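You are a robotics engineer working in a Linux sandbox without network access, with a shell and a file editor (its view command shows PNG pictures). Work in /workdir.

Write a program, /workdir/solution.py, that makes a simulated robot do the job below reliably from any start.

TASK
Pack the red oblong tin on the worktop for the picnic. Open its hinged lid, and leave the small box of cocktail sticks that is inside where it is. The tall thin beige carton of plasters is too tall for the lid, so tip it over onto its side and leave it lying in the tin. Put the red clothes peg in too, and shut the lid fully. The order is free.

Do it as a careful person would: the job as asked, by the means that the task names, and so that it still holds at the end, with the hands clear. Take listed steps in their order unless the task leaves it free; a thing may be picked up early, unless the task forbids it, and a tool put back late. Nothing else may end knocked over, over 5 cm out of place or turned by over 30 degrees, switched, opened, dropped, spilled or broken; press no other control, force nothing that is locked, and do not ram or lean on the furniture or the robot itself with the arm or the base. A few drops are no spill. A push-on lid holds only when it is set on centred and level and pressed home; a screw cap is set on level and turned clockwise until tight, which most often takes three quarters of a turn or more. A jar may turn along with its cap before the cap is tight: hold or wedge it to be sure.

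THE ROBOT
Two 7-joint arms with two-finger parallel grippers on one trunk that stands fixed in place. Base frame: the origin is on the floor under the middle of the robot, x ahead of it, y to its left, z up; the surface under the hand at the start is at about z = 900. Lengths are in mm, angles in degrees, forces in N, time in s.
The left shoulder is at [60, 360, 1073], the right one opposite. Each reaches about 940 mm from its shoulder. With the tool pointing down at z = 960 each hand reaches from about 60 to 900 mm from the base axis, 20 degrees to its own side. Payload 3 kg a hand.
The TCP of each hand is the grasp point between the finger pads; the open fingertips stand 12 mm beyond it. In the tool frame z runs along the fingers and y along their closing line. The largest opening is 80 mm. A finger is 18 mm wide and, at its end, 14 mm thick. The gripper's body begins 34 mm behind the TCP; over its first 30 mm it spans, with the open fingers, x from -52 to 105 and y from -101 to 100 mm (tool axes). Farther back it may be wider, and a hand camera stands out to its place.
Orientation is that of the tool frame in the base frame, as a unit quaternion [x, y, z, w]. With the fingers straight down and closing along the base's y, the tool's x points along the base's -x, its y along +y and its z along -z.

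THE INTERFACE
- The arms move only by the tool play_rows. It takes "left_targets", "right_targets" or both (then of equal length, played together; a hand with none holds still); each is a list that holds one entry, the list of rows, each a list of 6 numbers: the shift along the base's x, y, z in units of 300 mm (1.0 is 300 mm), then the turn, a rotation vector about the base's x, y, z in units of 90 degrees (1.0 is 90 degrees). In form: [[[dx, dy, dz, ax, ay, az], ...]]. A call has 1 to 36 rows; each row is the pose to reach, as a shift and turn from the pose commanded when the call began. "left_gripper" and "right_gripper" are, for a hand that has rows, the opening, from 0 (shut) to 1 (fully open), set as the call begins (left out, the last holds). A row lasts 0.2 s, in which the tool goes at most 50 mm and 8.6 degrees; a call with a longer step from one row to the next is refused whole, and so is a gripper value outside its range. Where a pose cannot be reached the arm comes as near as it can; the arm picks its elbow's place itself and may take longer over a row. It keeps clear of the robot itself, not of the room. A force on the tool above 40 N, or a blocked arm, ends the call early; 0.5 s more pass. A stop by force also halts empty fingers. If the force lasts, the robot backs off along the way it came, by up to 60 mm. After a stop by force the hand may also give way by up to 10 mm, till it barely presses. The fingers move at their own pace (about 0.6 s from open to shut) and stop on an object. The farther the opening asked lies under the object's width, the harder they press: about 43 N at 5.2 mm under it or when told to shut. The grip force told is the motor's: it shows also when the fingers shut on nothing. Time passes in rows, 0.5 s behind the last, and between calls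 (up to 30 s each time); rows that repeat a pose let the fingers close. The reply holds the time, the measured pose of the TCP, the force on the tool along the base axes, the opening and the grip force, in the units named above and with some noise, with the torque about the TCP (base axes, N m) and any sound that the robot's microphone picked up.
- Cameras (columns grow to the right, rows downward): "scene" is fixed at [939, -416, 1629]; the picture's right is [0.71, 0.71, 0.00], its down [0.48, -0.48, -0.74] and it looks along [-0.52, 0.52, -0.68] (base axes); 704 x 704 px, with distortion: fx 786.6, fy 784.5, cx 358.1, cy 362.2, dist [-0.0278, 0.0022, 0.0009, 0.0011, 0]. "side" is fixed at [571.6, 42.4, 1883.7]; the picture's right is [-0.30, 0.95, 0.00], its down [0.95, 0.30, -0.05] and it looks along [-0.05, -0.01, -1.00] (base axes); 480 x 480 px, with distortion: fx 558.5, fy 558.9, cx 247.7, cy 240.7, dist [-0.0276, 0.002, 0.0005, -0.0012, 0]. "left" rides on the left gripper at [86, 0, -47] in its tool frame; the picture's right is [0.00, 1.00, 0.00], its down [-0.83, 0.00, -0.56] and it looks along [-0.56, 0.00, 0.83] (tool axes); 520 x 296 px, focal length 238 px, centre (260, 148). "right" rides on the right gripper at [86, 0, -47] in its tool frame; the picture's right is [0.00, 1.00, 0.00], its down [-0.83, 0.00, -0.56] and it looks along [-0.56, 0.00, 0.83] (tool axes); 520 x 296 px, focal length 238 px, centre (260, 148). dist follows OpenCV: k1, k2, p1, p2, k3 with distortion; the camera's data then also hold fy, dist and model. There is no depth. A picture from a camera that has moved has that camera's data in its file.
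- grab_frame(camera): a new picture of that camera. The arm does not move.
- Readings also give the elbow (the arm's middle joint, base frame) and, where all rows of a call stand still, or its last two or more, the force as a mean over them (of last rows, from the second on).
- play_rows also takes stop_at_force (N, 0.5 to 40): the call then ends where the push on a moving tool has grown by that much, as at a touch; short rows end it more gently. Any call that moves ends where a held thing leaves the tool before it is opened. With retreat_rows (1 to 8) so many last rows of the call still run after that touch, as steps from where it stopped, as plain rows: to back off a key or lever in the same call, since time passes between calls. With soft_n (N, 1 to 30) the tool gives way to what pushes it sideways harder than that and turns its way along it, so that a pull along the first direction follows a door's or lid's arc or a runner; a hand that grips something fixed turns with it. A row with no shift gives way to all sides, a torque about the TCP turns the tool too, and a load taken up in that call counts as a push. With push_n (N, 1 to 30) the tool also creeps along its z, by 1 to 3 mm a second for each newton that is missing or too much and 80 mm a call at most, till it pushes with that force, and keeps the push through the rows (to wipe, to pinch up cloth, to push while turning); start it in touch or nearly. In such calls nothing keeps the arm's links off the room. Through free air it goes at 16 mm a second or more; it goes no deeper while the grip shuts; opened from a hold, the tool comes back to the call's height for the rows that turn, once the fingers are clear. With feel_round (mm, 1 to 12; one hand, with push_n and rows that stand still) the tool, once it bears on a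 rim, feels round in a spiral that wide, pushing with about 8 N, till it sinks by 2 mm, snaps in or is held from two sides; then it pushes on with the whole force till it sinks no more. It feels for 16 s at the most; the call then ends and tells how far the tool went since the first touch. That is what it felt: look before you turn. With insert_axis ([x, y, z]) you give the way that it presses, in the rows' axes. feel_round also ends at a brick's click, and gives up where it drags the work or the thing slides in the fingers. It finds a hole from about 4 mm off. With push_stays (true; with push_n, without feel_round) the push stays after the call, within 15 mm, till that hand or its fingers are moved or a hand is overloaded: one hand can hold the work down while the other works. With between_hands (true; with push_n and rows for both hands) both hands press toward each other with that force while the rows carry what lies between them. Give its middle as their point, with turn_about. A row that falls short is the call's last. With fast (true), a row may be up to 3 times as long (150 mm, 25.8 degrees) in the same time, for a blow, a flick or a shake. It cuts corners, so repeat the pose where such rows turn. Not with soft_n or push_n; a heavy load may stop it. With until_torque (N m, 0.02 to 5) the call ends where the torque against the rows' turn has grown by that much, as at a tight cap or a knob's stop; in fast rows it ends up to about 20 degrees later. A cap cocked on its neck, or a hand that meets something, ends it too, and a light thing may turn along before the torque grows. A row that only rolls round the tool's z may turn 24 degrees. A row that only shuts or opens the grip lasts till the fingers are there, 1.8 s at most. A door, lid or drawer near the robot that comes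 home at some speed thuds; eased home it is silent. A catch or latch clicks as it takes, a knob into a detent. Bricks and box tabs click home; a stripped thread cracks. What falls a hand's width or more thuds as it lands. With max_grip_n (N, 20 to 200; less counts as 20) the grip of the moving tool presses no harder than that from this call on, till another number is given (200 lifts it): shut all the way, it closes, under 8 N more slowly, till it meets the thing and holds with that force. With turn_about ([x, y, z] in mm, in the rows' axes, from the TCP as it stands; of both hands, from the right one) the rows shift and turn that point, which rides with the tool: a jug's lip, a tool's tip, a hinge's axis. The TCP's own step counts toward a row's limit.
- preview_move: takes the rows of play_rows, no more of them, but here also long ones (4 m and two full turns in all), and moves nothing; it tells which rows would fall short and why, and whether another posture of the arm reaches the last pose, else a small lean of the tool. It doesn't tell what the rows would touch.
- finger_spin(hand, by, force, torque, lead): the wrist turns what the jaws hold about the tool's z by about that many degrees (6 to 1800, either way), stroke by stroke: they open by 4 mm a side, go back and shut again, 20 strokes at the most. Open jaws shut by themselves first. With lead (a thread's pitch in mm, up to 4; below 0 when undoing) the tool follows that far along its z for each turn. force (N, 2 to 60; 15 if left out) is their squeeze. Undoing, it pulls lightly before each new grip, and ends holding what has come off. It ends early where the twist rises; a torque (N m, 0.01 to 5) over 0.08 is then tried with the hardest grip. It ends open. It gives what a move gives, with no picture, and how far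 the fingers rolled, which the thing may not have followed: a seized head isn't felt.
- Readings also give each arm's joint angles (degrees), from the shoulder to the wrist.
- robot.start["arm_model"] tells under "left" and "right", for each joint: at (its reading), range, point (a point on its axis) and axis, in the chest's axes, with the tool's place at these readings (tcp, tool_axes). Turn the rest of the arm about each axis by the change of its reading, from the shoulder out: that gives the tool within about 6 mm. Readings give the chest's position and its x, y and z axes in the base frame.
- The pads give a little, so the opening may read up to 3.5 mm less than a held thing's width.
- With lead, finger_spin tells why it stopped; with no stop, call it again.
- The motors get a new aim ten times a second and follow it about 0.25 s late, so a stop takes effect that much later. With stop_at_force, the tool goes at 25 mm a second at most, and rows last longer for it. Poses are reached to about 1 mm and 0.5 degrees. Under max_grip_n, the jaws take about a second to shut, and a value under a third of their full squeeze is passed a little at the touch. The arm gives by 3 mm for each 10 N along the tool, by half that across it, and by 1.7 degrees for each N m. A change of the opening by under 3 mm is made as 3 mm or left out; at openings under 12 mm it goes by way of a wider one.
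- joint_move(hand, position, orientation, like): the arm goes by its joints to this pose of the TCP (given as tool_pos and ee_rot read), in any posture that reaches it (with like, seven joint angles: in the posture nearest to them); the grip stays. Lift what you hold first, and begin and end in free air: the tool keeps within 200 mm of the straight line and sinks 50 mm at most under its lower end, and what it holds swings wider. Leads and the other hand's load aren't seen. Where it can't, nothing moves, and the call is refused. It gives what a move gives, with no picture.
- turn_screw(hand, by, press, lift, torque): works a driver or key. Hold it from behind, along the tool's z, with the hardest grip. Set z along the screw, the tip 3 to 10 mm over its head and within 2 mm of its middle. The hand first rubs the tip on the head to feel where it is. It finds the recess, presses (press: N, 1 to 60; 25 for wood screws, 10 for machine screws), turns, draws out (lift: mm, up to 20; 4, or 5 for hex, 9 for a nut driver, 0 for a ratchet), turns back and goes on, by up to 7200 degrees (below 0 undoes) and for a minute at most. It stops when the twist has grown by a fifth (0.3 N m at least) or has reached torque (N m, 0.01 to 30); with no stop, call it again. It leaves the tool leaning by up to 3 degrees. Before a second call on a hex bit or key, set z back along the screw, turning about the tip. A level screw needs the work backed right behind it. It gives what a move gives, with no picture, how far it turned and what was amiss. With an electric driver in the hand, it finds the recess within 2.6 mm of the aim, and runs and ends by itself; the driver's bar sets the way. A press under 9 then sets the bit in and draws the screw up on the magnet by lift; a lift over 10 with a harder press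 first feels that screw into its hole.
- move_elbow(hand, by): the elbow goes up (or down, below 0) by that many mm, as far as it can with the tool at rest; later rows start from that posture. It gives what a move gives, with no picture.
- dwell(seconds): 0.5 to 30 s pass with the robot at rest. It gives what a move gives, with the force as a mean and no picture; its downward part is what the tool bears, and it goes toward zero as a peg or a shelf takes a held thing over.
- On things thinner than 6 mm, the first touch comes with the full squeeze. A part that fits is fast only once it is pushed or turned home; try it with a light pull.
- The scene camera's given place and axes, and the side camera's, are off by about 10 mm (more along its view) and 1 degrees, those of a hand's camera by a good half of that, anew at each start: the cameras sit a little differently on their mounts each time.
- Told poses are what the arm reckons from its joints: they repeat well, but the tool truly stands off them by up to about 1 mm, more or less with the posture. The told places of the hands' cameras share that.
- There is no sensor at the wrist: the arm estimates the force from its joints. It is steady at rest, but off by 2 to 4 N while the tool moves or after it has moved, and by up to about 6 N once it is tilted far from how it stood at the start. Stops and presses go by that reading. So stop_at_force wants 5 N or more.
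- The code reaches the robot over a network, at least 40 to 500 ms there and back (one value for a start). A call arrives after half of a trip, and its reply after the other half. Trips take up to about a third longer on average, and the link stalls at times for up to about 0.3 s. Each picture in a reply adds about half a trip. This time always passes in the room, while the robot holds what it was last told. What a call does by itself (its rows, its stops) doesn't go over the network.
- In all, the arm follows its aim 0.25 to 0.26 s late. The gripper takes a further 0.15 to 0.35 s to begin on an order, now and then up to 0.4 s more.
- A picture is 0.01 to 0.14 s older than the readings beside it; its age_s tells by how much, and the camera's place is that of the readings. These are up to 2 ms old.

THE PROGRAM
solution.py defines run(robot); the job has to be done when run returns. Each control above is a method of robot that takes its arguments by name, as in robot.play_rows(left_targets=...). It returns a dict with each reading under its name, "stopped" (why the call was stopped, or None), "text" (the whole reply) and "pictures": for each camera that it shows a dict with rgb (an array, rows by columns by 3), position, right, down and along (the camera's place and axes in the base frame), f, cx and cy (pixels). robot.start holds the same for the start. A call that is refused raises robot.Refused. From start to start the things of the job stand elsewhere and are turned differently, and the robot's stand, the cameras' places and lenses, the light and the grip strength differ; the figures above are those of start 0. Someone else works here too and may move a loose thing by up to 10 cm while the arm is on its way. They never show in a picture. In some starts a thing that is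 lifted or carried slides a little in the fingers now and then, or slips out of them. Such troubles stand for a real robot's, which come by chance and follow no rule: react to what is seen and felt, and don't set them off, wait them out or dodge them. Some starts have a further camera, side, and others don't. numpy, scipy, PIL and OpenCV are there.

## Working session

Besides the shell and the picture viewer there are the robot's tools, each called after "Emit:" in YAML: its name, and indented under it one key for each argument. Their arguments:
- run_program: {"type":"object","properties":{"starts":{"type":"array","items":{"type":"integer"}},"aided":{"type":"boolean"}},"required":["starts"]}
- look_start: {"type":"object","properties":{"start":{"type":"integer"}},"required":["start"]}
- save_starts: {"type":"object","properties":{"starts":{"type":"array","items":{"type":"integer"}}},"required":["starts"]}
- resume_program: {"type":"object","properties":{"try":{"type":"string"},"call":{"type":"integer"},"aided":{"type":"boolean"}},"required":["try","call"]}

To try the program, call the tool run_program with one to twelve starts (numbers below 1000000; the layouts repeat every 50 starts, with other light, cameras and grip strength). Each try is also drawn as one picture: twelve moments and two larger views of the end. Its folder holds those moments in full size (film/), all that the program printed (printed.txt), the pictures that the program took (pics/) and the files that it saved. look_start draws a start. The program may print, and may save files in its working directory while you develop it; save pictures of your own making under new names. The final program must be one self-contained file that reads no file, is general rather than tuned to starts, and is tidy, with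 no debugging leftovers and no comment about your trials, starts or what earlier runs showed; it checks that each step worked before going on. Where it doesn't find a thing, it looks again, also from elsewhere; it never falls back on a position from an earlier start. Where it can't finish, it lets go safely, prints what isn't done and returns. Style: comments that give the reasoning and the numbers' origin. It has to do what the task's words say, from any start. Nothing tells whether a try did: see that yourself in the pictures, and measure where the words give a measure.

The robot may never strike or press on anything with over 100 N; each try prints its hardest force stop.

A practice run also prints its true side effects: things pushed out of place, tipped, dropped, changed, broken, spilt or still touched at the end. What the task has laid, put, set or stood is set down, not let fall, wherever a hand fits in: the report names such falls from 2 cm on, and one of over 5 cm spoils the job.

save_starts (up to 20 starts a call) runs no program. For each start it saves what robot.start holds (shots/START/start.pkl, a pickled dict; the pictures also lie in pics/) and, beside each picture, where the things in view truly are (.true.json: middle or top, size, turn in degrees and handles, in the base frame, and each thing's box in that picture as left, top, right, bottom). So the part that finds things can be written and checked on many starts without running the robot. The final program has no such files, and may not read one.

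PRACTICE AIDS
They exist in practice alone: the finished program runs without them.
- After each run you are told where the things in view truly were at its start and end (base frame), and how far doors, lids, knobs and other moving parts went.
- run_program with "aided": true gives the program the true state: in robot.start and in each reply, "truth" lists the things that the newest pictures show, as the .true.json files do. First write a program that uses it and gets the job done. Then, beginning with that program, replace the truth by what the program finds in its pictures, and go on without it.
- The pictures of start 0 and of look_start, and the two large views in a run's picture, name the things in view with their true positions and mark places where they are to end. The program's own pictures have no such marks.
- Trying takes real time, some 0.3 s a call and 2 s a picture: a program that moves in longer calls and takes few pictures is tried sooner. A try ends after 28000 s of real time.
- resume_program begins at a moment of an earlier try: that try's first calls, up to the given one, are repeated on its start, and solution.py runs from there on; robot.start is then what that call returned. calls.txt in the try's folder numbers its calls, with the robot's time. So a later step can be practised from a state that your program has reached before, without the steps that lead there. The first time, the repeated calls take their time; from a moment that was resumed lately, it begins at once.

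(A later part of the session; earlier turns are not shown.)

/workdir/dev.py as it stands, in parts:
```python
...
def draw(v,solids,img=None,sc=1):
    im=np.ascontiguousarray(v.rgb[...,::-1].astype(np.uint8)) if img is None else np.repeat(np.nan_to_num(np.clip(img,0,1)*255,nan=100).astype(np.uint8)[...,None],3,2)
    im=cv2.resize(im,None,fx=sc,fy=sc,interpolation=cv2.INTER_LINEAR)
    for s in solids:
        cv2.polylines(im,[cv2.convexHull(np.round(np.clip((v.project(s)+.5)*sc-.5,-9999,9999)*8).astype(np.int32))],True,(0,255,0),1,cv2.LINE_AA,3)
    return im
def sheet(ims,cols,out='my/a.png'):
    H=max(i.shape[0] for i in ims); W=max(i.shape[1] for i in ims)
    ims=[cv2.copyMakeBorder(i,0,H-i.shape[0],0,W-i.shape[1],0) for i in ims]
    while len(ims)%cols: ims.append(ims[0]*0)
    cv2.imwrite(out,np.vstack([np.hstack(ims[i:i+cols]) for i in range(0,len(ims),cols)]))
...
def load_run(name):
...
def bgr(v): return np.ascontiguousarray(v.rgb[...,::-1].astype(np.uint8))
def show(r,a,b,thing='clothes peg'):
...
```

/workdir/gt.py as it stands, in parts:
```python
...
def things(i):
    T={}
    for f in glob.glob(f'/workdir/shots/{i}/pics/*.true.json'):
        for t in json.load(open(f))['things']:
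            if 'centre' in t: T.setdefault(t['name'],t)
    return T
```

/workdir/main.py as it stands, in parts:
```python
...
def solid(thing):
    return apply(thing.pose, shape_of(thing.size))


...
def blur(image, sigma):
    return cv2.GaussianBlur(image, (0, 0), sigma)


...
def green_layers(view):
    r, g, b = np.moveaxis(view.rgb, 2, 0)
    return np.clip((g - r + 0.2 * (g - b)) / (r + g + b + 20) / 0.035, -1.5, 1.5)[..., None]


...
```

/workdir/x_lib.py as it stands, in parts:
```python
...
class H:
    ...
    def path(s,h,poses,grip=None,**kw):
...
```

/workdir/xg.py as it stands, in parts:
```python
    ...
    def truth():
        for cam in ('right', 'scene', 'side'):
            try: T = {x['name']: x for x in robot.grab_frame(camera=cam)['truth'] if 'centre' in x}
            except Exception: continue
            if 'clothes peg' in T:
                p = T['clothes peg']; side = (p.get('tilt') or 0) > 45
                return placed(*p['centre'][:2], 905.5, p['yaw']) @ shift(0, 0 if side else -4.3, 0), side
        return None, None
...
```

Emit:
run_program:
  starts: [217,218,219,220,221,222,223,224,225,227,228,229]
  aided: true

```text
start 217: the program ran to its end; ended at 489 s after 209 calls; force stops 0; side effects: none; picture: runs/027_start217/film.png
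truly, at the start (base frame, mm): crackers tin lid middle [660.0, -54.0, 985.0], turned to -0.0 degrees (shut 0.0, open 105.0); fabric plasters box middle [639.0, 269.0, 955.0], turned 179.0 degrees; clothes peg middle [584.0, -196.0, 905.0], turned -99.0 degrees; crackers tin middle [660.0, -53.0, 940.0], turned 4.0 degrees; clothes peg jaw middle [576.0, -193.0, 905.0], turned to -0.0 degrees (shut 0.0, open 17.0)
truly, at the end (base frame, mm): crackers tin lid middle [661.0, -57.0, 985.0], turned to -0.0 degrees (shut 0.0, open 105.0); fabric plasters box middle [625.0, -59.0, 939.0], turned 124.0 degrees; clothes peg middle [680.0, -60.0, 909.0], turned -85.0 degrees; crackers tin middle [661.0, -57.0, 940.0], turned 3.0 degrees
truly, parts that move: crackers tin lid turns from 0 (shut) to 105 (open) degrees: -0 at the start, -0 to 105 on the way, -0 at the end; clothes peg jaw turns from 0 (shut) to 17 (open) degrees: -0 at the start, -0 to -0 on the way, -0 at the end; egg boiler switch turns from 0 (shut) to 30 (open) degrees: -0 at the start, -0 to -0 on the way, -0 at the end; tub drawer slides from 0 (shut) to 380 (open) mm: 0 at the start, 0 to 0 on the way, 0 at the end; linen top drawer slides from 0 (shut) to 380 (open) mm: 0 at the start, 0 to 0 on the way, 0 at the end; coffee mill crank turns from 0 (shut) to 360 (open) degrees: 0 at the start, 0 to 0 on the way, 0 at the end; baking drawer slides from 0 (shut) to 380 (open) mm: 0 at the start, 0 to 0 on the way, 0 at the end; coffee mill drawer slides from 0 (shut) to 75 (open) mm: -0 at the start, -0 to -0 on the way, -0 at the end
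Looking again: the right hand met something or lost what it held.

start 218: the program ran to its end; ended at 376 s after 146 calls; force stops 0; side effects: none; picture: runs/027_start218/film.png
truly, at the start (base frame, mm): crackers tin lid middle [658.0, 58.0, 985.0], turned to -0.0 degrees (shut 0.0, open 105.0); fabric plasters box middle [685.0, 352.0, 955.0], turned 46.0 degrees; clothes peg middle [559.0, -128.0, 905.0], turned -87.0 degrees; crackers tin middle [659.0, 58.0, 940.0], turned -98.0 degrees; clothes peg jaw middle [551.0, -127.0, 905.0], turned to -0.0 degrees (shut 0.0, open 17.0)
truly, at the end (base frame, mm): crackers tin lid middle [654.0, 60.0, 985.0], turned to -0.0 degrees (shut 0.0, open 105.0); fabric plasters box middle [659.0, 95.0, 939.0], turned 42.0 degrees; clothes peg middle [638.0, 47.0, 909.0], turned -9.0 degrees; crackers tin middle [654.0, 59.0, 940.0], turned -97.0 degrees
truly, parts that move: crackers tin lid turns from 0 (shut) to 105 (open) degrees: -0 at the start, -0 to 104.1 on the way, -0 at the end; clothes peg jaw turns from 0 (shut) to 17 (open) degrees: -0 at the start, -0 to -0 on the way, -0 at the end; coffee mill drawer slides from 0 (shut) to 75 (open) mm: -0 at the start, -0 to -0 on the way, -0 at the end; egg boiler switch turns from 0 (shut) to 30 (open) degrees: -0 at the start, -0 to -0 on the way, -0 at the end; linen top drawer slides from 0 (shut) to 380 (open) mm: 0 at the start, 0 to 0 on the way, 0 at the end; baking drawer slides from 0 (shut) to 380 (open) mm: 0 at the start, 0 to 0 on the way, 0 at the end

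start 219: the program ran to its end; ended at 471 s after 167 calls; force stops 0; side effects: none; picture: runs/027_start219/film.png
truly, at the start (base frame, mm): crackers tin lid middle [670.0, -55.0, 985.0], turned to -0.0 degrees (shut 0.0, open 105.0); fabric plasters box middle [711.0, 216.0, 955.0], turned 134.0 degrees; clothes peg middle [673.0, -339.0, 905.0], turned 50.0 degrees; crackers tin middle [670.0, -54.0, 940.0], turned -11.0 degrees
truly, at the end (base frame, mm): crackers tin lid middle [670.0, -57.0, 985.0], turned to -0.0 degrees (shut 0.0, open 105.0); fabric plasters box middle [635.0, -50.0, 939.0], turned -88.0 degrees; clothes peg middle [683.0, -72.0, 909.0], turned 74.0 degrees; crackers tin middle [670.0, -56.0, 940.0], turned -11.0 degrees
truly, parts that move: crackers tin lid turns from 0 (shut) to 105 (open) degrees: -0 at the start, -0 to 105 on the way, -0 at the end; clothes peg jaw turns from 0 (shut) to 17 (open) degrees: -0 at the start, -0 to -0 on the way, -0 at the end; coffee mill drawer slides from 0 (shut) to 75 (open) mm: -0 at the start, -0 to -0 on the way, -0 at the end; egg boiler switch turns from 0 (shut) to 30 (open) degrees: -0 at the start, -0 to -0 on the way, -0 at the end; linen top drawer slides from 0 (shut) to 380 (open) mm: 0 at the start, 0 to 0 on the way, 0 at the end; coffee mill crank turns from 0 (shut) to 360 (open) degrees: 0 at the start, 0 to 0 on the way, 0 at the end
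Looking again: the fingers met something on their way to the peg.

start 220: the program ran to its end; ended at 638 s after 242 calls; force stops 0; side effects: none; picture: runs/027_start220/film.png
truly, at the start (base frame, mm): crackers tin lid middle [664.0, 69.0, 985.0], turned to -0.0 degrees (shut 0.0, open 105.0); fabric plasters box middle [586.0, 464.0, 955.0], turned 68.0 degrees; clothes peg middle [669.0, -458.0, 905.0], turned 44.0 degrees; crackers tin middle [663.0, 69.0, 940.0], turned 72.0 degrees; juice glass middle [840.0, -170.0, 945.0], turned 0.0 degrees; egg middle [824.0, -298.0, 931.0], turned 0.0 degrees; egg middle [824.0, -350.0, 931.0], turned 0.0 degrees; egg middle [876.0, -298.0, 931.0], turned 0.0 degrees
truly, at the end (base frame, mm): crackers tin lid middle [669.0, 67.0, 985.0], turned to -0.0 degrees (shut 0.0, open 105.0); fabric plasters box middle [658.0, 35.0, 939.0], turned 31.0 degrees; clothes peg middle [674.0, 65.0, 909.0], turned -25.0 degrees; crackers tin middle [669.0, 68.0, 940.0], turned 72.0 degrees
truly, parts that move: crackers tin lid turns from 0 (shut) to 105 (open) degrees: -0 at the start, -0 to 104.2 on the way, -0 at the end; clothes peg jaw turns from 0 (shut) to 17 (open) degrees: -0 at the start, -0 to -0 on the way, -0 at the end; coffee mill crank turns from 0 (shut) to 360 (open) degrees: 0 at the start, 0 to 0 on the way, 0 at the end; coffee mill drawer slides from 0 (shut) to 75 (open) mm: -0 at the start, -0 to -0 on the way, -0 at the end; egg boiler switch turns from 0 (shut) to 30 (open) degrees: -0 at the start, -0 to -0 on the way, -0 at the end; milk frother button slides from 0 (shut) to 3 (open) mm: -0 at the start, -0 to -0 on the way, -0 at the end; linen top drawer slides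 from 0 (shut) to 380 (open) mm: 0 at the start, 0 to 0 on the way, 0 at the end; linen second drawer slides from 0 (shut) to 380 (open) mm: 0 at the start, 0 to 0 on the way, 0 at the end
Looking again: the left hand met something or lost what it held.
Looking again: the left hand met something or lost what it held.

start 221: the program ran to its end; ended at 421 s after 180 calls; force stops 0; side effects: none; picture: runs/027_start221/film.png
truly, at the start (base frame, mm): crackers tin lid middle [576.0, 46.0, 985.0], turned to -0.0 degrees (shut 0.0, open 105.0); fabric plasters box middle [553.0, 234.0, 955.0], turned 30.0 degrees; clothes peg middle [557.0, -464.0, 905.0], turned -146.0 degrees; crackers tin middle [577.0, 46.0, 940.0], turned -83.0 degrees; milk jug middle [840.0, 202.0, 955.0], turned 130.0 degrees; juice glass middle [840.0, -220.0, 945.0], turned 0.0 degrees; yellow mug middle [826.0, 408.0, 948.0], turned 150.0 degrees
truly, at the end (base frame, mm): crackers tin lid middle [573.0, 46.0, 985.0], turned to -0.0 degrees (shut 0.0, open 105.0); fabric plasters box middle [568.0, 81.0, 939.0], turned 38.0 degrees; clothes peg middle [563.0, 32.0, 909.0], turned 5.0 degrees; crackers tin middle [574.0, 46.0, 940.0], turned -83.0 degrees
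truly, parts that move: crackers tin lid turns from 0 (shut) to 105 (open) degrees: -0 at the start, -0 to 105 on the way, -0 at the end; clothes peg jaw turns from 0 (shut) to 17 (open) degrees: -0 at the start, -0 to -0 on the way, -0 at the end; coffee mill crank turns from 0 (shut) to 360 (open) degrees: 0 at the start, 0 to 0 on the way, 0 at the end; citrus press lever turns from -75 (shut) to 0 (open) degrees: -75 at the start, -75 to -75 on the way, -75 at the end; linen top drawer slides from 0 (shut) to 380 (open) mm: 0 at the start, 0 to 0 on the way, 0 at the end; baking drawer slides from 0 (shut) to 380 (open) mm: 0 at the start, 0 to 0 on the way, 0 at the end; milk frother button slides from 0 (shut) to 3 (open) mm: -0 at the start, -0 to -0 on the way, -0 at the end; coffee mill drawer slides from 0 (shut) to 75 (open) mm: -0 at the start, -0 to -0 on the way, -0 at the end
Looking again: the right hand met something or lost what it held.

start 222: the program ran to its end; ended at 361 s after 145 calls; force stops 1, the hardest at 40 N; side effects: none; picture: runs/027_start222/film.png
truly, at the start (base frame, mm): crackers tin lid middle [653.0, -21.0, 985.0], turned to -0.0 degrees (shut 0.0, open 105.0); fabric plasters box middle [628.0, 132.0, 955.0], turned 111.0 degrees; clothes peg middle [753.0, -444.0, 905.0], turned 115.0 degrees; crackers tin middle [653.0, -20.0, 940.0], turned -32.0 degrees
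truly, at the end (base frame, mm): crackers tin lid middle [647.0, -24.0, 985.0], turned to -0.0 degrees (shut 0.0, open 105.0); fabric plasters box middle [616.0, -5.0, 939.0], turned -94.0 degrees; crackers tin top [647.0, -24.0, 904.0], turned -32.0 degrees; clothes peg middle [660.0, -36.0, 909.0], turned -116.0 degrees; crackers tin middle [647.0, -24.0, 940.0], turned -32.0 degrees
truly, parts that move: crackers tin lid turns from 0 (shut) to 105 (open) degrees: -0 at the start, -0 to 104.8 on the way, -0 at the end; coffee mill crank turns from 0 (shut) to 360 (open) degrees: 0 at the start, 0 to 0 on the way, 0 at the end; clothes peg jaw turns from 0 (shut) to 17 (open) degrees: -0 at the start, -0 to -0 on the way, -0 at the end; citrus press lever turns from -75 (shut) to 0 (open) degrees: -75 at the start, -75 to -75 on the way, -75 at the end; egg boiler switch turns from 0 (shut) to 30 (open) degrees: -0 at the start, -0 to -0 on the way, -0 at the end; coffee mill drawer slides from 0 (shut) to 75 (open) mm: -0 at the start, -0 to -0 on the way, -0 at the end; milk frother button slides from 0 (shut) to 3 (open) mm: -0 at the start, -0 to -0 on the way, -0 at the end; egg boiler lid turns from 0 (shut) to 92 (open) degrees: -0 at the start, -0 to -0 on the way, -0 at the end

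start 223: the program ran to its end; ended at 1522 s after 576 calls; force stops 1, the hardest at 40 N; side effects: crackers tin was pushed out of place; picture: runs/027_start223/film.png
truly, at the start (base frame, mm): crackers tin lid middle [673.0, 103.0, 985.0], turned to -0.0 degrees (shut 0.0, open 105.0); fabric plasters box middle [529.0, 367.0, 955.0], turned 76.0 degrees; clothes peg middle [717.0, -250.0, 905.0], turned 42.0 degrees; crackers tin middle [673.0, 104.0, 940.0], turned 35.0 degrees
truly, at the end (base frame, mm): crackers tin lid middle [624.0, 250.0, 1045.0], turned to 104.9 degrees (shut 0.0, open 105.0); fabric plasters box middle [651.0, 165.0, 939.0], turned 124.0 degrees; crackers tin top [626.0, 165.0, 904.0], turned 2.0 degrees; clothes peg middle [619.0, 148.0, 909.0], turned -84.0 degrees; crackers tin middle [626.0, 165.0, 940.0], turned 2.0 degrees
truly, parts that move: crackers tin lid turns from 0 (shut) to 105 (open) degrees: -0 at the start, -0 to 105 on the way, 104.9 at the end; coffee mill crank turns from 0 (shut) to 360 (open) degrees: 0 at the start, 0 to 0 on the way, 0 at the end; linen top drawer slides from 0 (shut) to 380 (open) mm: 0 at the start, 0 to 0 on the way, 0 at the end; coffee mill drawer slides from 0 (shut) to 75 (open) mm: -0 at the start, -0 to -0 on the way, -0 at the end; clothes peg jaw turns from 0 (shut) to 17 (open) degrees: -0 at the start, -0 to -0 on the way, -0 at the end; egg boiler switch turns from 0 (shut) to 30 (open) degrees: -0 at the start, -0 to -0 on the way, -0 at the end; tub drawer slides from 0 (shut) to 380 (open) mm: 0 at the start, 0 to 0 on the way, 0 at the end; linen second drawer slides from 0 (shut) to 380 (open) mm: 0 at the start, 0 to 0 on the way, 0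 at the end
Looking again: the fingers met something on their way to the peg.
Looking again: the carton met something on its way down.
Looking again: the carton met something on its way down.
Looking again: the carton met something on its way down.
Looking again: the tin isn't where it was.
Looking again: the carton isn't where it was.
Looking again: the carton isn't where it was.
Looking again: the carton isn't where it was.
Looking again: the carton isn't where it was.
Looking again: the carton isn't where it was.
Looking again: the carton isn't where it was.
Looking again: the carton isn't where it was.
Not done: packing the carton, shutting the lid on them; too much went wrong.

start 224: the program ran to its end; ended at 328 s after 134 calls; force stops 0; side effects: none; picture: runs/027_start224/film.png
truly, at the start (base frame, mm): crackers tin lid middle [704.0, 33.0, 985.0], turned to -0.0 degrees (shut 0.0, open 105.0); fabric plasters box middle [660.0, 451.0, 955.0], turned -43.0 degrees; clothes peg middle [717.0, -415.0, 905.0], turned -84.0 degrees; crackers tin middle [703.0, 33.0, 940.0], turned 112.0 degrees
truly, at the end (base frame, mm): crackers tin lid middle [704.0, 34.0, 985.0], turned to -0.0 degrees (shut 0.0, open 105.0); fabric plasters box middle [703.0, 33.0, 939.0], turned -108.0 degrees; clothes peg middle [723.0, -6.0, 909.0], turned 24.0 degrees; crackers tin middle [704.0, 34.0, 940.0], turned 112.0 degrees
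truly, parts that move: crackers tin lid turns from 0 (shut) to 105 (open) degrees: -0 at the start, -0 to 104.7 on the way, -0 at the end; clothes peg jaw turns from 0 (shut) to 17 (open) degrees: -0 at the start, -0 to -0 on the way, -0 at the end; egg boiler switch turns from 0 (shut) to 30 (open) degrees: -0 at the start, -0 to -0 on the way, -0 at the end; coffee mill crank turns from 0 (shut) to 360 (open) degrees: 0 at the start, 0 to 0 on the way, 0 at the end; milk frother button slides from 0 (shut) to 3 (open) mm: -0 at the start, -0 to -0 on the way, -0 at the end; coffee mill drawer slides from 0 (shut) to 75 (open) mm: -0 at the start, -0 to -0 on the way, -0 at the end; citrus press lever turns from -75 (shut) to 0 (open) degrees: -75 at the start, -75 to -75 on the way, -75 at the end; linen top drawer slides from 0 (shut) to 380 (open) mm: 0 at the start, 0 to 0 on the way, 0 at the end

start 225: the program ran to its end; ended at 1726 s after 642 calls; force stops 0; side effects: none; picture: runs/027_start225/film.png
truly, at the start (base frame, mm): crackers tin lid middle [651.0, 38.0, 985.0], turned to -0.0 degrees (shut 0.0, open 105.0); fabric plasters box middle [720.0, 216.0, 955.0], turned 69.0 degrees; clothes peg middle [577.0, -263.0, 905.0], turned 167.0 degrees; crackers tin middle [651.0, 38.0, 940.0], turned -143.0 degrees; clothes peg jaw middle [580.0, -255.0, 905.0], turned to -0.0 degrees (shut 0.0, open 17.0); juice glass middle [840.0, -170.0, 945.0], turned 0.0 degrees; egg middle [824.0, -298.0, 931.0], turned 0.0 degrees
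truly, at the end (base frame, mm): crackers tin lid middle [700.0, -29.0, 1045.0], turned to 104.5 degrees (shut 0.0, open 105.0); fabric plasters box middle [654.0, 243.0, 935.0], turned -5.0 degrees; crackers tin top [649.0, 38.0, 904.0], turned -143.0 degrees; clothes peg middle [659.0, 63.0, 909.0], turned -52.0 degrees; crackers tin middle [649.0, 38.0, 940.0], turned -143.0 degrees
truly, parts that move: crackers tin lid turns from 0 (shut) to 105 (open) degrees: -0 at the start, -0 to 104.5 on the way, 104.5 at the end; clothes peg jaw turns from 0 (shut) to 17 (open) degrees: -0 at the start, -0 to 1.6 on the way, -0 at the end; coffee mill drawer slides from 0 (shut) to 75 (open) mm: -0 at the start, -0 to -0 on the way, -0 at the end; egg boiler switch turns from 0 (shut) to 30 (open) degrees: -0 at the start, -0 to -0 on the way, -0 at the end; linen top drawer slides from 0 (shut) to 380 (open) mm: 0 at the start, 0 to 0 on the way, 0 at the end; milk frother button slides from 0 (shut) to 3 (open) mm: -0 at the start, -0 to -0 on the way, -0 at the end; baking drawer slides from 0 (shut) to 380 (open) mm: 0 at the start, 0 to 0 on the way, 0 at the end; tub drawer slides from 0 (shut) to 380 (open) mm: 0 at the start, 0 to 0 on the way, 0 at the end
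Looking again: the peg isn't in the fingers as it should be.
Looking again: the tin isn't where it was.
Looking again: the carton met something on its way down.
Looking again: the carton met something on its way down.
Looking again: the carton met something on its way down.
Looking again: the carton met something on its way down.
Looking again: the carton met something on its way down.
Looking again: the carton met something on its way down.
Looking again: the carton met something on its way down.
Looking again: the carton met something on its way down.
Looking again: the carton met something on its way down.
Looking again: the carton met something on its way down.
Not done: packing the carton, shutting the lid on them; too much went wrong.

start 227: the program ran to its end; ended at 337 s after 150 calls; force stops 0; side effects: none; picture: runs/027_start227/film.png
truly, at the start (base frame, mm): crackers tin lid middle [639.0, 127.0, 985.0], turned to -0.0 degrees (shut 0.0, open 105.0); fabric plasters box middle [575.0, 425.0, 955.0], turned 59.0 degrees; clothes peg middle [647.0, -321.0, 905.0], turned 32.0 degrees; crackers tin middle [639.0, 128.0, 940.0], turned 2.0 degrees
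truly, at the end (base frame, mm): crackers tin lid middle [635.0, 121.0, 985.0], turned to -0.0 degrees (shut 0.0, open 105.0); fabric plasters box middle [602.0, 122.0, 939.0], turned 111.0 degrees; clothes peg middle [645.0, 103.0, 909.0], turned -84.0 degrees; crackers tin middle [635.0, 121.0, 940.0], turned 2.0 degrees
truly, parts that move: crackers tin lid turns from 0 (shut) to 105 (open) degrees: -0 at the start, -0 to 104.4 on the way, -0 at the end; clothes peg jaw turns from 0 (shut) to 17 (open) degrees: -0 at the start, -0 to -0 on the way, -0 at the end; egg boiler switch turns from 0 (shut) to 30 (open) degrees: -0 at the start, -0 to -0 on the way, -0 at the end; tub drawer slides from 0 (shut) to 380 (open) mm: 0 at the start, 0 to 0 on the way, 0 at the end; linen top drawer slides from 0 (shut) to 380 (open) mm: 0 at the start, 0 to 0 on the way, 0 at the end; milk frother button slides from 0 (shut) to 3 (open) mm: -0 at the start, -0 to -0 on the way, -0 at the end; coffee mill drawer slides from 0 (shut) to 75 (open) mm: -0 at the start, -0 to -0 on the way, -0 at the end; baking drawer slides from 0 (shut) to 380 (open) mm: 0 at the start, 0 to 0 on the way, 0 at the end

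start 228: the program ran to its end; ended at 415 s after 174 calls; force stops 0; side effects: none; picture: runs/027_start228/film.png
truly, at the start (base frame, mm): crackers tin lid middle [604.0, 62.0, 985.0], turned to -0.0 degrees (shut 0.0, open 105.0); fabric plasters box middle [624.0, 307.0, 955.0], turned -28.0 degrees; clothes peg middle [633.0, -180.0, 905.0], turned -111.0 degrees; crackers tin middle [605.0, 62.0, 940.0], turned -125.0 degrees; clothes peg jaw middle [625.0, -176.0, 905.0], turned to -0.0 degrees (shut 0.0, open 17.0)
truly, at the end (base frame, mm): crackers tin lid middle [603.0, 63.0, 985.0], turned to -0.0 degrees (shut 0.0, open 105.0); fabric plasters box middle [624.0, 91.0, 939.0], turned 20.0 degrees; crackers tin top [604.0, 63.0, 904.0], turned -125.0 degrees; clothes peg middle [591.0, 49.0, 915.0], turned 145.0 degrees; crackers tin middle [604.0, 63.0, 940.0], turned -125.0 degrees
truly, parts that move: crackers tin lid turns from 0 (shut) to 105 (open) degrees: -0 at the start, -0 to 105 on the way, -0 at the end; clothes peg jaw turns from 0 (shut) to 17 (open) degrees: -0 at the start, -0 to -0 on the way, -0 at the end; linen top drawer slides from 0 (shut) to 380 (open) mm: 0 at the start, 0 to 0 on the way, 0 at the end; coffee mill drawer slides from 0 (shut) to 75 (open) mm: -0 at the start, -0 to -0 on the way, -0 at the end; egg boiler switch turns from 0 (shut) to 30 (open) degrees: -0 at the start, -0 to -0 on the way, -0 at the end; baking drawer slides from 0 (shut) to 380 (open) mm: 0 at the start, 0 to 0 on the way, 0 at the end; coffee mill crank turns from 0 (shut) to 360 (open) degrees: 0 at the start, 0 to 0 on the way, 0 at the end; linen second drawer slides from 0 (shut) to 380 (open) mm: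 0 at the start, 0 to 0 on the way, 0 at the end
Looking again: the right hand met something or lost what it held.

start 229: the program ran to its end; ended at 686 s after 251 calls; force stops 0; side effects: none; picture: runs/027_start229/film.png
truly, at the start (base frame, mm): crackers tin lid middle [621.0, 44.0, 985.0], turned to -0.0 degrees (shut 0.0, open 105.0); fabric plasters box middle [527.0, 229.0, 955.0], turned -102.0 degrees; clothes peg middle [576.0, -118.0, 905.0], turned -162.0 degrees; crackers tin middle [621.0, 44.0, 940.0], turned -41.0 degrees
truly, at the end (base frame, mm): crackers tin lid middle [616.0, 41.0, 985.0], turned to -0.0 degrees (shut 0.0, open 105.0); fabric plasters box middle [589.0, 65.0, 939.0], turned -96.0 degrees; clothes peg middle [621.0, 22.0, 909.0], turned 51.0 degrees; crackers tin middle [617.0, 42.0, 940.0], turned -41.0 degrees
truly, parts that move: crackers tin lid turns from 0 (shut) to 105 (open) degrees: -0 at the start, -0 to 103.9 on the way, -0 at the end; clothes peg jaw turns from 0 (shut) to 17 (open) degrees: -0 at the start, -0 to -0 on the way, -0 at the end; coffee mill crank turns from 0 (shut) to 360 (open) degrees: 0 at the start, 0 to 0 on the way, 0 at the end; coffee mill drawer slides from 0 (shut) to 75 (open) mm: -0 at the start, -0 to -0 on the way, -0 at the end; egg boiler switch turns from 0 (shut) to 30 (open) degrees: -0 at the start, -0 to -0 on the way, -0 at the end; linen top drawer slides from 0 (shut) to 380 (open) mm: 0 at the start, 0 to 0 on the way, 0 at the end; baking drawer slides from 0 (shut) to 380 (open) mm: 0 at the start, 0 to 0 on the way, 0 at the end; linen second drawer slides from 0 (shut) to 380 (open) mm: 0 at the start, 0 to 0 on the way,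 0 at the end
Looking again: the right hand met something or lost what it held.
Looking again: the peg isn't where it was.
Looking again: the right hand met something or lost what it held.
```

```bash
cd /workdir; grep -v -E "width|lettering" runs/027_start225/log.txt | sed -n '10,48p' | cut -c1-165; echo; grep -v -E "width|lettering" runs/027_start223/log.txt | sed -n '14,44p' | cut -c1-165
```

```text
  148 v14 MISHAP the peg isn't in the fingers as it should be
  190 v22 tin (649.7 37.9 900.0|128.0 p-0.0) 0.00 0.45
  190 v22 carton (653.5 240.2 935.0|89.7 p-0.0)h70 0.73
  190 v22 peg (549.0 -354.9 905.5|152.8 p-0.0)h11 0.57
  226 v22 move peg right (609.0 -160.0 905.5|135.0 p-0.0) 8.00 (613.2 -164.2 915.6|-45.0 p20.0)
  232 v23 peg (546.5 -353.9 905.5|152.8 p-0.0)h11 0.46 (546.6 -354.0 905.5|152.8 p-0.0)h11 0.46
  251 v26 put short 0.77 None
  258 v27 peg (610.0 -161.2 905.5|135.0 p-0.0)h11 0.63 (610.1 -161.3 905.5|135.0 p-0.0)h11 0.63
  266 v27 lid left -5.00 180.00
  272 v28 tin (651.2 37.4 900.0|126.8 p-0.0) 0.00 0.29
  272 v28 MISHAP the tin isn't where it was
  312 v36 tin (649.5 37.7 900.0|127.7 p-0.0) 0.00 0.48
  312 v36 carton (653.5 240.2 935.0|90.3 p-0.0)h70 0.71
  312 v36 peg (611.1 -161.9 905.5|134.6 p-0.0)h11 0.59
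  349 v36 lid left -5.00 180.00
  353 v37 tin (651.5 37.2 900.0|126.8 p-0.0) 0.00 0.28
  370 v37 lid short 0.66 28.00 None
  375 v37 lid left 10.00 180.00
  377 v38 tin (650.0 38.2 900.0|126.8 p-0.0) 70.40 0.48
  387 v38 push None
  394 v39 tin (649.5 38.7 900.0|127.1 p-0.0) 103.70 0.53
  394 v39 inside sticks (740.4 36.5 916.5|47.1 p-0.0)h25 0.39 (-56.5 -71.3 16.5|-79.9 p-0.0)
  403 v39 move peg right (659.0 55.9 928.2|-53.0 p33.0) 0 (647.5 71.1 952.1|127.0 p-7.0)
  408 v40 peg (609.3 -160.1 905.5|135.0 p-0.0)h11 0.57 (612.1 -162.9 905.5|135.0 p-0.0)h11 0.49
  436 v43 tin (650.0 36.7 900.0|126.8 p-0.0) 100.70 0.51
  443 v43 put short 1.19 None
  452 v44 tin (649.5 37.7 900.0|127.4 p-0.0) 103.10 0.57
  452 v44 inside peg (655.5 60.1 909.5|-52.1 p-0.0)h11 0.69 (14.2 -18.4 9.5|-179.5 p-0.0)
  459 v44 move carton left (620.8 15.8 939.0|127.4 p-0.0) 0.00 (620.8 15.8 952.0|127.4 p-0.0)
  465 v45 carton (654.0 240.5 935.0|89.7 p-0.0)h70 0.77 (594.5 289.8 935.0|20.0 p-0.0)h70 0.43
  483 v48 tin (650.0 37.7 900.0|127.7 p-0.0) 102.50 0.40
  483 v48 call 183 STOP {}
  488 v48 put short 24.75 STOP
  503 v50 put short 0.53 None
  509 v50 MISHAP the carton met something on its way down
  550 v58 tin (648.7 37.5 900.0|127.2 p-0.0) 102.95 0.49
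  584 v59 tin (648.7 37.0 900.0|127.2 p-0.0) 103.25 0.62
  584 v59 inside carton (701.5 7.5 939.0|37.5 p-0.0)h70 0.31 (-55.4 -24.2 39.0|-89.7 p-0.0)
  584 v59 carton (653.2 240.8 935.0|89.7 p-0.0)h70 0.72

  177 v18 lid short 0.31 28.10 None
  182 v18 lid left -5.00 0.00
  183 v19 tin (676.0 102.4 900.0|-55.0 p-0.0) 71.90 0.58
  193 v19 push None
  198 v20 tin (676.0 102.4 900.0|-55.0 p-0.0) 103.40 0.68
  198 v20 inside sticks (727.8 138.5 916.5|124.4 p-0.0)h25 0.90 (0.1 63.1 16.5|179.5 p-0.0)
  209 v20 move peg right (680.1 80.8 928.2|-55.0 p33.0) 0 (669.2 96.5 952.1|-55.0 p7.0)
  214 v21 peg (710.0 -237.0 905.5|-44.6 p-0.0)h11 0.76 (710.1 -237.1 905.5|-44.6 p-0.0)h11 0.76
  214 v21 call 91 STOP {}
  224 v21 MISHAP the fingers met something on their way to the peg
  263 v29 tin (675.0 102.2 900.0|-54.9 p-0.0) 103.40 0.61
  296 v30 tin (675.5 102.2 900.0|-55.2 p-0.0) 102.80 0.67
  296 v30 inside carton (610.8 124.5 939.0|34.4 p-0.0)h70 0.24 (-55.3 -40.4 39.0|89.6 p-0.0)
  296 v30 inside peg (645.8 21.2 909.5|-57.0 p-0.0)h11 0.08 (49.6 -70.6 9.5|-1.8 p-0.0)
  296 v30 carton (675.5 -70.9 935.0|44.5 p-0.0)h70 0.64
  296 v30 peg (634.6 -239.6 905.5|-17.4 p-0.0)h11 0.75
  325 v30 move peg right (621.0 -240.0 905.5|135.0 p-0.0) 3.00 (625.2 -244.2 913.2|-45.0 p0.0)
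  329 v31 peg (635.1 -239.8 905.5|-17.4 p-0.0)h11 0.76 (635.0 -239.8 905.5|-17.4 p-0.0)h11 0.77
  353 v34 put short 0.66 None
  360 v35 peg (621.0 -239.5 905.5|135.4 p-0.0)h11 0.68 (621.1 -239.6 905.5|135.4 p-0.0)h11 0.68
  360 v35 move peg right (679.6 80.6 928.2|-55.2 p33.0) 0 (668.7 96.3 952.1|-55.2 p7.0)
  375 v36 peg (621.5 -240.0 905.5|135.4 p-0.0)h11 0.77 (621.5 -240.0 905.5|135.4 p-0.0)h11 0.77
  399 v39 tin (673.5 103.7 900.0|-55.2 p-0.0) 99.20 0.47
  405 v39 put short 0.95 None
  415 v40 tin (675.5 102.7 900.0|-54.9 p-0.0) 102.80 0.67
  415 v40 inside peg (675.6 80.8 909.5|-50.5 p-0.0)h11 0.71 (17.9 -12.6 9.5|4.4 p-0.0)
  415 v40 move carton right (636.3 75.1 939.0|139.1 p-0.0) 18.00 (663.5 51.5 952.0|-40.9 p0.0)
  422 v41 carton (675.5 -70.6 935.0|44.5 p-0.0)h70 0.80 (675.4 -70.5 935.0|44.7 p-0.0)h70 0.80
  442 v44 tin (674.5 102.2 900.0|-55.8 p-0.0) 102.20 0.50
  442 v44 call 176 STOP {}
  446 v44 put short 42.73 STOP
```

```bash
cd /workdir && cat > t38.py <<'EOF'
from dev import *
V,C=load_run('027_start225')
ims=[]
for i in (39,44,59):
    v=V[i]; s=V[i+1].scene
    print(v.truth.get('cocktail sticks box'))
    ims+=[draw(v,[solid(s.things['sticks'])]),draw(v,[],(blur(green_layers(v),1).reshape(v.rgb.shape[:2])+1.5)/3)]
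sheet(ims,2)
EOF
python3 t38.py
```

```text
{'name': 'cocktail sticks box', 'centre': [598.0, 0.0, 916.0], 'size': [75.0, 40.0, 25.0], 'yaw': -53.0, 'tilt': 0, 'foot_top_z': [904.0, 929.0]}
{'name': 'cocktail sticks box', 'centre': [598.0, 0.0, 916.0], 'size': [75.0, 40.0, 25.0], 'yaw': -53.0, 'tilt': 0, 'foot_top_z': [904.0, 929.0]}
{'name': 'cocktail sticks box', 'centre': [598.0, -1.0, 916.0], 'size': [75.0, 40.0, 25.0], 'yaw': -53.0, 'tilt': 0, 'foot_top_z': [904.0, 929.0]}
```

View /workdir/my/a.png

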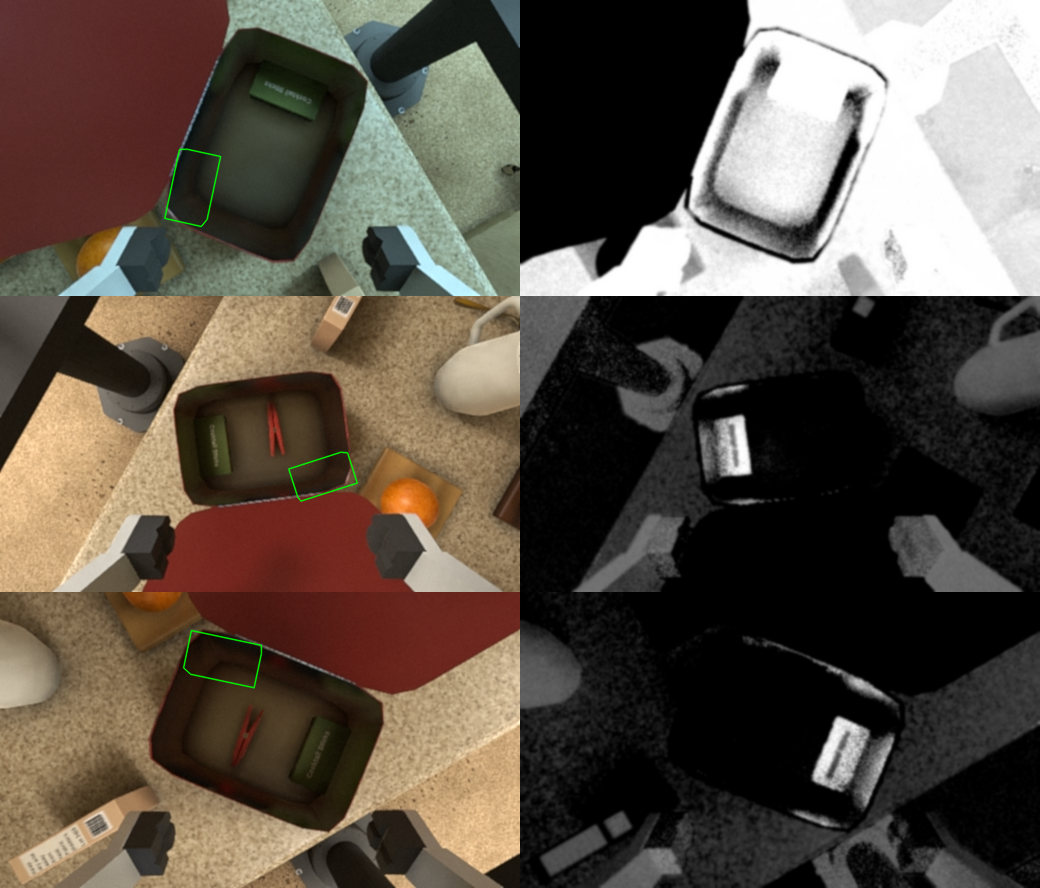

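```bash
cd /workdir && cat > t39.py <<'EOF'
from dev import *
V,C=load_run('027_start223')
show('027_start223',168,184,'fabric plasters box')
for i in (40,44,45,46):
    v=V[i]; print(i,[(n,v.truth[n]['centre'],v.truth[n].get('yaw'),v.truth[n].get('tilt')) for n in ('crackers tin','cocktail sticks box','clothes peg') if n in v.truth], v.truth.get('crackers tin lid'))
sheet([bgr(V[i]) for i in (40,43,44,45)],2)
EOF
python3 t39.py | cut -c1-250; grep -v -E "width|lettering" runs/027_start223/log.txt | sed -n '45,100p' | grep -E "move|short|MISHAP|call|^ *[0-9]+ v[0-9]+ tin" | cut -c1-135 | head -36
```

```text
027_start223
  168 look v42 [([675.0, -71.0, 935.0], 134.0, 90)]
  169 r 4 stop t 432.5 [649.8, -96.7, 967.6] F [0.0, -1.0, 0.3] w 24.4  
  170 look v43 [([675.0, -72.0, 954.0], -112.0, 90)]
  171 r 5 t 434.9 [649.2, -97.1, 1072.4] F [0.4, -0.4, -1.1] w 24.4  
  172 r 20 t 439.6 [662.4, 34.4, 1072.2] F [0.0, -1.8, 0.8] w 24.4  
  173 r 3 t 440.9 [663.0, 51.4, 1072.8] F [0.0, -1.0, 1.2] w 24.4  
  174 r 1 t 441.8 [663.4, 50.8, 1054.2] F [0.1, 0.5, 0.9] w 24.4  
  175 look v44 [([637.0, 73.0, 1040.0], -27.0, 90)]
  176 r 20 stop t 446.0 [664.0, 51.6, 994.5] F [0.5, -1.3, 1.5] w 24.4 row 14 (right hand): the force on the tool change 
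  177 r 12 stop t 449.1 [663.8, 51.5, 1052.7] F [-0.4, -1.4, -0.5] w 24.4  
  178 r 8 max_ 0.0 t 451.4 [663.9, 51.3, 1052.5] F [-0.5, -1.4, -0.5] w 24.4  
  179 look v45 [([636.0, 75.0, 1053.0], -40.0, 112)]
  180 r 1 t 452.8 [663.1, 51.8, 1063.0] F [-0.1, -0.8, -0.7] w 24.4  
  181 r 20 t 457.5 [651.9, -78.0, 1063.2] F [-1.0, 0.2, 0.3] w 24.4  
  182 r 3 t 458.8 [650.2, -95.9, 1063.4] F [-0.2, 0.5, 0.2] w 24.4  
  183 r 4 t 460.3 [649.3, -95.5, 972.7] F [0.0, -1.4, 0.8] w 24.4  
  184 look v46 [([675.0, -70.0, 973.0], -135.0, 113)]
40 [('crackers tin', [675.0, 102.0, 940.0], 35.0, 0), ('cocktail sticks box', [728.0, 138.0, 916.0], 125.0, 0), ('clothes peg', [679.0, 83.0, 909.0], -51.0, 0)] {'name': 'crackers tin lid', 'centre': [627.0, 171.0, 1045.0], 'handles': [[617.0, 185.0,
44 [('crackers tin', [675.0, 102.0, 940.0], 35.0, 0), ('cocktail sticks box', [728.0, 138.0, 916.0], 125.0, 0), ('clothes peg', [679.0, 83.0, 909.0], -51.0, 0)] {'name': 'crackers tin lid', 'centre': [627.0, 171.0, 1045.0], 'handles': [[617.0, 185.0,
45 [('crackers tin', [673.0, 102.0, 940.0], 34.0, 0), ('cocktail sticks box', [726.0, 137.0, 916.0], 123.0, 0), ('clothes peg', [676.0, 83.0, 909.0], -52.0, 0)] {'name': 'crackers tin lid', 'centre': [626.0, 172.0, 1045.0], 'handles': [[617.0, 186.0,
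46 [('crackers tin', [673.0, 102.0, 940.0], 34.0, 0), ('cocktail sticks box', [726.0, 137.0, 916.0], 123.0, 0), ('clothes peg', [676.0, 83.0, 909.0], -52.0, 0)] {'name': 'crackers tin lid', 'centre': [626.0, 172.0, 1045.0], 'handles': [[617.0, 186.0,
  460 v46 call 185 STOP {}
  463 v46 put short 4.72 STOP
  469 v46 MISHAP the carton met something on its way down
  505 v54 tin (673.3 102.2 900.0|-56.4 p-0.0) 103.55 0.58
  539 v55 tin (673.8 102.2 900.0|-56.4 p-0.0) 102.65 0.68
  553 v55 move carton right (633.9 75.7 939.0|137.6 p-0.0) 18.00 (660.4 51.4 952.0|-42.4 p0.0)
  578 v59 tin (671.8 102.7 900.0|-56.4 p-0.0) 96.95 0.48
  578 v59 call 227 STOP {}
  582 v59 put short 42.52 STOP
  597 v61 call 236 STOP {}
  599 v61 put short 4.51 STOP
  606 v61 MISHAP the carton met something on its way down
  641 v69 tin (670.9 101.7 900.0|-57.7 p-0.0) 103.55 0.58
  674 v70 tin (671.4 101.2 900.0|-57.7 p-0.0) 103.25 0.69
  689 v70 move carton right (630.8 75.6 939.0|136.2 p-0.0) 18.00 (656.8 50.7 952.0|-43.8 p0.0)
  714 v74 tin (670.4 101.7 900.0|-58.6 p-0.0) 103.85 0.50
  714 v74 call 277 STOP {}
  718 v74 put short 41.92 STOP
  733 v76 call 286 STOP {}
  735 v76 put short 4.18 STOP
  742 v76 MISHAP the carton met something on its way down
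  779 v84 tin (667.6 101.2 900.0|-59.5 p-0.0) 103.55 0.61
  809 v85 tin (668.1 101.2 900.0|-59.8 p-0.0) 102.95 0.68
  820 v85 move carton right (626.6 77.1 939.0|134.2 p-0.0) 18.00 (651.7 51.3 955.0|-45.9 p0.0)
  846 v89 tin (661.6 116.2 900.0|-64.7 p-0.0) 94.55 0.07
  856 v90 call 332 STOP {'stops so far': '1, the hardest at 40 N'}
  860 v90 call 334 STOP {'stops so far': '1, the hardest at 40 N'}
  867 v90 MISHAP the tin isn't where it was
  904 v98 tin (626.8 165.8 900.0|-88.3 p-0.0) 103.10 0.62
  930 v99 tin (627.2 165.8 900.0|-88.3 p-0.0) 103.10 0.64
  930 v99 move carton left (666.0 0.0 935.0|61.1 p90.0) 5.00 (666.0 40.0 955.0|90.0 p30.0)
  960 v103 put short 0.85 None
  966 v104 MISHAP the carton isn't where it was
 1009 v112 tin (626.5 165.8 900.0|-88.3 p-0.0) 103.40 0.60
 1042 v113 tin (627.5 165.8 900.0|-88.3 p-0.0) 103.40 0.65
 1042 v113 move carton right (651.5 166.4 939.0|91.7 p-0.0) 10.00 (651.5 166.4 959.0|-88.3 p20.0)
```

View /workdir/my/a.png

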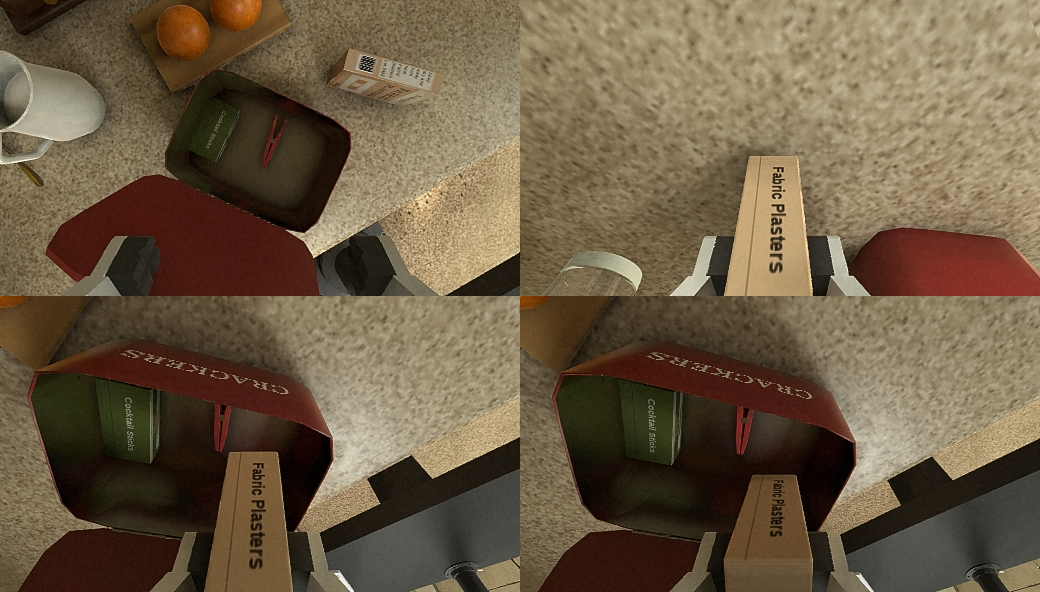

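```bash
cd /workdir && grep -v -E "lettering" runs/027_start223/log.txt | awk '$1>=820' | head -50 | cut -c1-150; python3 - <<'EOF'
import sys; sys.path.insert(0,'/workdir')
from dev import *
show('027_start223',318,338,'crackers tin')
EOF
```

```text
  820 v85 move carton right (626.6 77.1 939.0|134.2 p-0.0) 18.00 (651.7 51.3 955.0|-45.9 p0.0)
  826 v86 carton (704.0 -40.3 935.0|44.0 p-0.0)h70 0.79 (680.6 -62.6 935.0|43.7 p-0.0)h70 0.57
  835 v87 width 24.40 25
  836 v88 width 24.40 25
  846 v89 width 23.80 25
  846 v89 tin (661.6 116.2 900.0|-64.7 p-0.0) 94.55 0.07
  849 v90 width 23.80 25
  856 v90 call 332 STOP {'stops so far': '1, the hardest at 40 N'}
  860 v90 call 334 STOP {'stops so far': '1, the hardest at 40 N'}
  867 v90 MISHAP the tin isn't where it was
  904 v98 tin (626.8 165.8 900.0|-88.3 p-0.0) 103.10 0.62
  930 v99 tin (627.2 165.8 900.0|-88.3 p-0.0) 103.10 0.64
  930 v99 inside carton (705.0 149.2 916.5|91.0 p-0.0)h25 0.29 (18.7 77.2 16.5|179.4 p-0.0)
  930 v99 carton (696.9 -46.8 955.0|43.4 p-0.0)h110 0.63
  930 v99 move carton left (666.0 0.0 935.0|61.1 p90.0) 5.00 (666.0 40.0 955.0|90.0 p30.0)
  938 v100 carton (696.7 -47.1 955.0|44.2 p-0.0)h110 0.79 (696.8 -47.0 955.0|44.2 p-0.0)h110 0.79
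  946 v101 width 24.40 25
  948 v102 width 24.40 25
  958 v103 width 24.40 25
  960 v103 put short 0.85 None
  966 v104 carton (666.0 0.0 935.0|90.0 p-0.0)h70 0.00 None 0.00
  966 v104 MISHAP the carton isn't where it was
 1009 v112 tin (626.5 165.8 900.0|-88.3 p-0.0) 103.40 0.60
 1042 v113 tin (627.5 165.8 900.0|-88.3 p-0.0) 103.40 0.65
 1042 v113 inside carton (544.8 177.0 939.0|90.0 p-0.0)h70 0.42 (-13.6 -82.4 39.0|178.3 p-0.0)
 1042 v113 carton (666.0 1.0 935.0|90.8 p-0.0)h70 0.73
 1042 v113 move carton right (651.5 166.4 939.0|91.7 p-0.0) 10.00 (651.5 166.4 959.0|-88.3 p20.0)
 1060 v114 carton (666.2 1.5 935.0|90.5 p-0.0)h70 0.70 (627.8 -21.8 935.0|159.8 p-0.0)h70 0.49
 1069 v115 width 24.40 25
 1071 v116 width 24.40 25
 1077 v117 width 24.40 25
 1077 v117 tin (626.5 168.8 900.0|-86.8 p-0.0) 106.40 0.58
 1083 v117 put short 0.52 None
 1094 v118 tin (627.0 166.2 900.0|-88.3 p-0.0) 103.40 0.66
 1094 v118 inside carton (648.2 155.0 959.0|97.4 p-0.0)h110 0.57 (11.9 20.9 59.0|-174.3 p-0.0)
 1094 v118 move carton right (666.0 0.0 935.0|83.6 p90.0) 10.00 (650.7 37.0 955.0|-67.5 p-15.0)
 1105 v119 carton (648.2 155.0 959.0|97.4 p-0.0)h110 0.00 (713.5 115.1 959.0|131.6 p-0.0)h110 0.32
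 1105 v119 MISHAP the carton isn't where it was
 1148 v127 tin (626.5 165.8 900.0|-88.5 p-0.0) 103.85 0.61
 1182 v128 tin (627.0 165.8 900.0|-88.5 p-0.0) 102.95 0.64
 1191 v128 move carton right (666.0 0.0 935.0|83.6 p90.0) 10.00 (650.7 37.0 955.0|-67.5 p-15.0)
 1197 v129 carton (648.2 154.4 959.0|97.2 p-0.0)h110 0.00 (593.7 97.8 959.0|165.0 p-0.0)h110 0.53
 1197 v129 MISHAP the carton isn't where it was
 1240 v137 tin (626.5 165.8 900.0|-88.5 p-0.0) 103.40 0.61
 1270 v138 tin (627.0 165.8 900.0|-88.5 p-0.0) 102.80 0.64
 1274 v138 move carton right (666.0 0.0 935.0|83.6 p90.0) 10.00 (650.7 37.0 955.0|-67.5 p-15.0)
 1281 v139 carton (648.2 154.4 959.0|97.2 p-0.0)h110 0.00 (690.6 98.0 959.0|4.2 p-0.0)h110 0.20
 1281 v139 MISHAP the carton isn't where it was
 1320 v147 tin (626.5 165.8 900.0|-88.3 p-0.0) 103.40 0.62
 1343 v148 tin (627.5 165.8 900.0|-88.3 p-0.0) 103.40 0.63
027_start223
  318 r 8 max_ 0.0 t 834.6 [678.7, -65.4, 951.2] F [0.0, 0.0, 2.3] w 24.4  
  319 look v87 [([667.0, 101.0, 940.0], 30.0, 0)]
  320 r 4 stop t 836.4 [677.9, -65.1, 971.3] F [-0.5, -0.2, -1.0] w 24.4  
  321 look v88 [([667.0, 101.0, 940.0], 30.0, 0)]
  322 r 5 t 839.1 [677.6, -65.1, 1076.4] F [-0.2, 0.2, -0.7] w 23.8  
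  323 r 20 t 844.0 [654.1, 40.7, 1075.7] F [-0.2, -2.1, 0.2] w 23.8  
  324 r 2 t 845.1 [651.3, 51.8, 1077.2] F [-0.4, -1.2, 0.2] w 23.8  
  325 r 1 t 846.0 [652.1, 50.9, 1056.4] F [0.5, 1.2, 1.3] w 23.8  
  326 look v89 [([626.0, 165.0, 940.0], 2.0, 0)]
  327 r 8 max_ 0.0 t 848.8 [652.4, 50.8, 1056.0] F [0.5, 0.4, 1.2] w 23.8  
  328 look v90 [([626.0, 165.0, 940.0], 2.0, 0)]
  329 r 1 t 850.1 [652.3, 50.8, 1065.1] F [1.2, -0.3, -0.5] w 23.8  
  330 r 20 t 854.9 [675.6, -55.9, 1066.2] F [-0.5, -0.1, 0.9] w 23.8  
  331 r 2 t 856.0 [678.6, -64.6, 1066.4] F [-0.9, 1.1, 1.0] w 23.8  
  332 r 4 t 857.4 [681.2, -63.4, 1028.9] F [-0.4, -0.4, 4.1] w 24.1 row 4 (right hand): the force on the tool passed  
  333 r 8 max_ 0.0 t 859.7 [680.9, -63.5, 1028.9] F [-0.3, -0.1, 4.4] w 24.1  
  334 r 20 stop t 860.9 [681.6, -63.4, 1028.8] F [-0.3, 0.4, 3.5] w 24.4 row 2 (right hand): the force on the tool changed 
  335 r 8 max_ 0.75 t 863.6 [680.6, -63.4, 1028.6] F [-0.2, 0.8, 1.8] w 60.4  
  336 r 15 stop t 867.3 [679.4, -63.7, 1098.6] F [-0.2, -0.8, -0.4] w 60.4  
  337 r 15 1.0 t 871.0 [589.8, -90.1, 1200.0] F [-0.3, 0.4, 0.9] w 79.9  
  338 look v91 [([626.0, 165.0, 940.0], 2.0, 0)]
```

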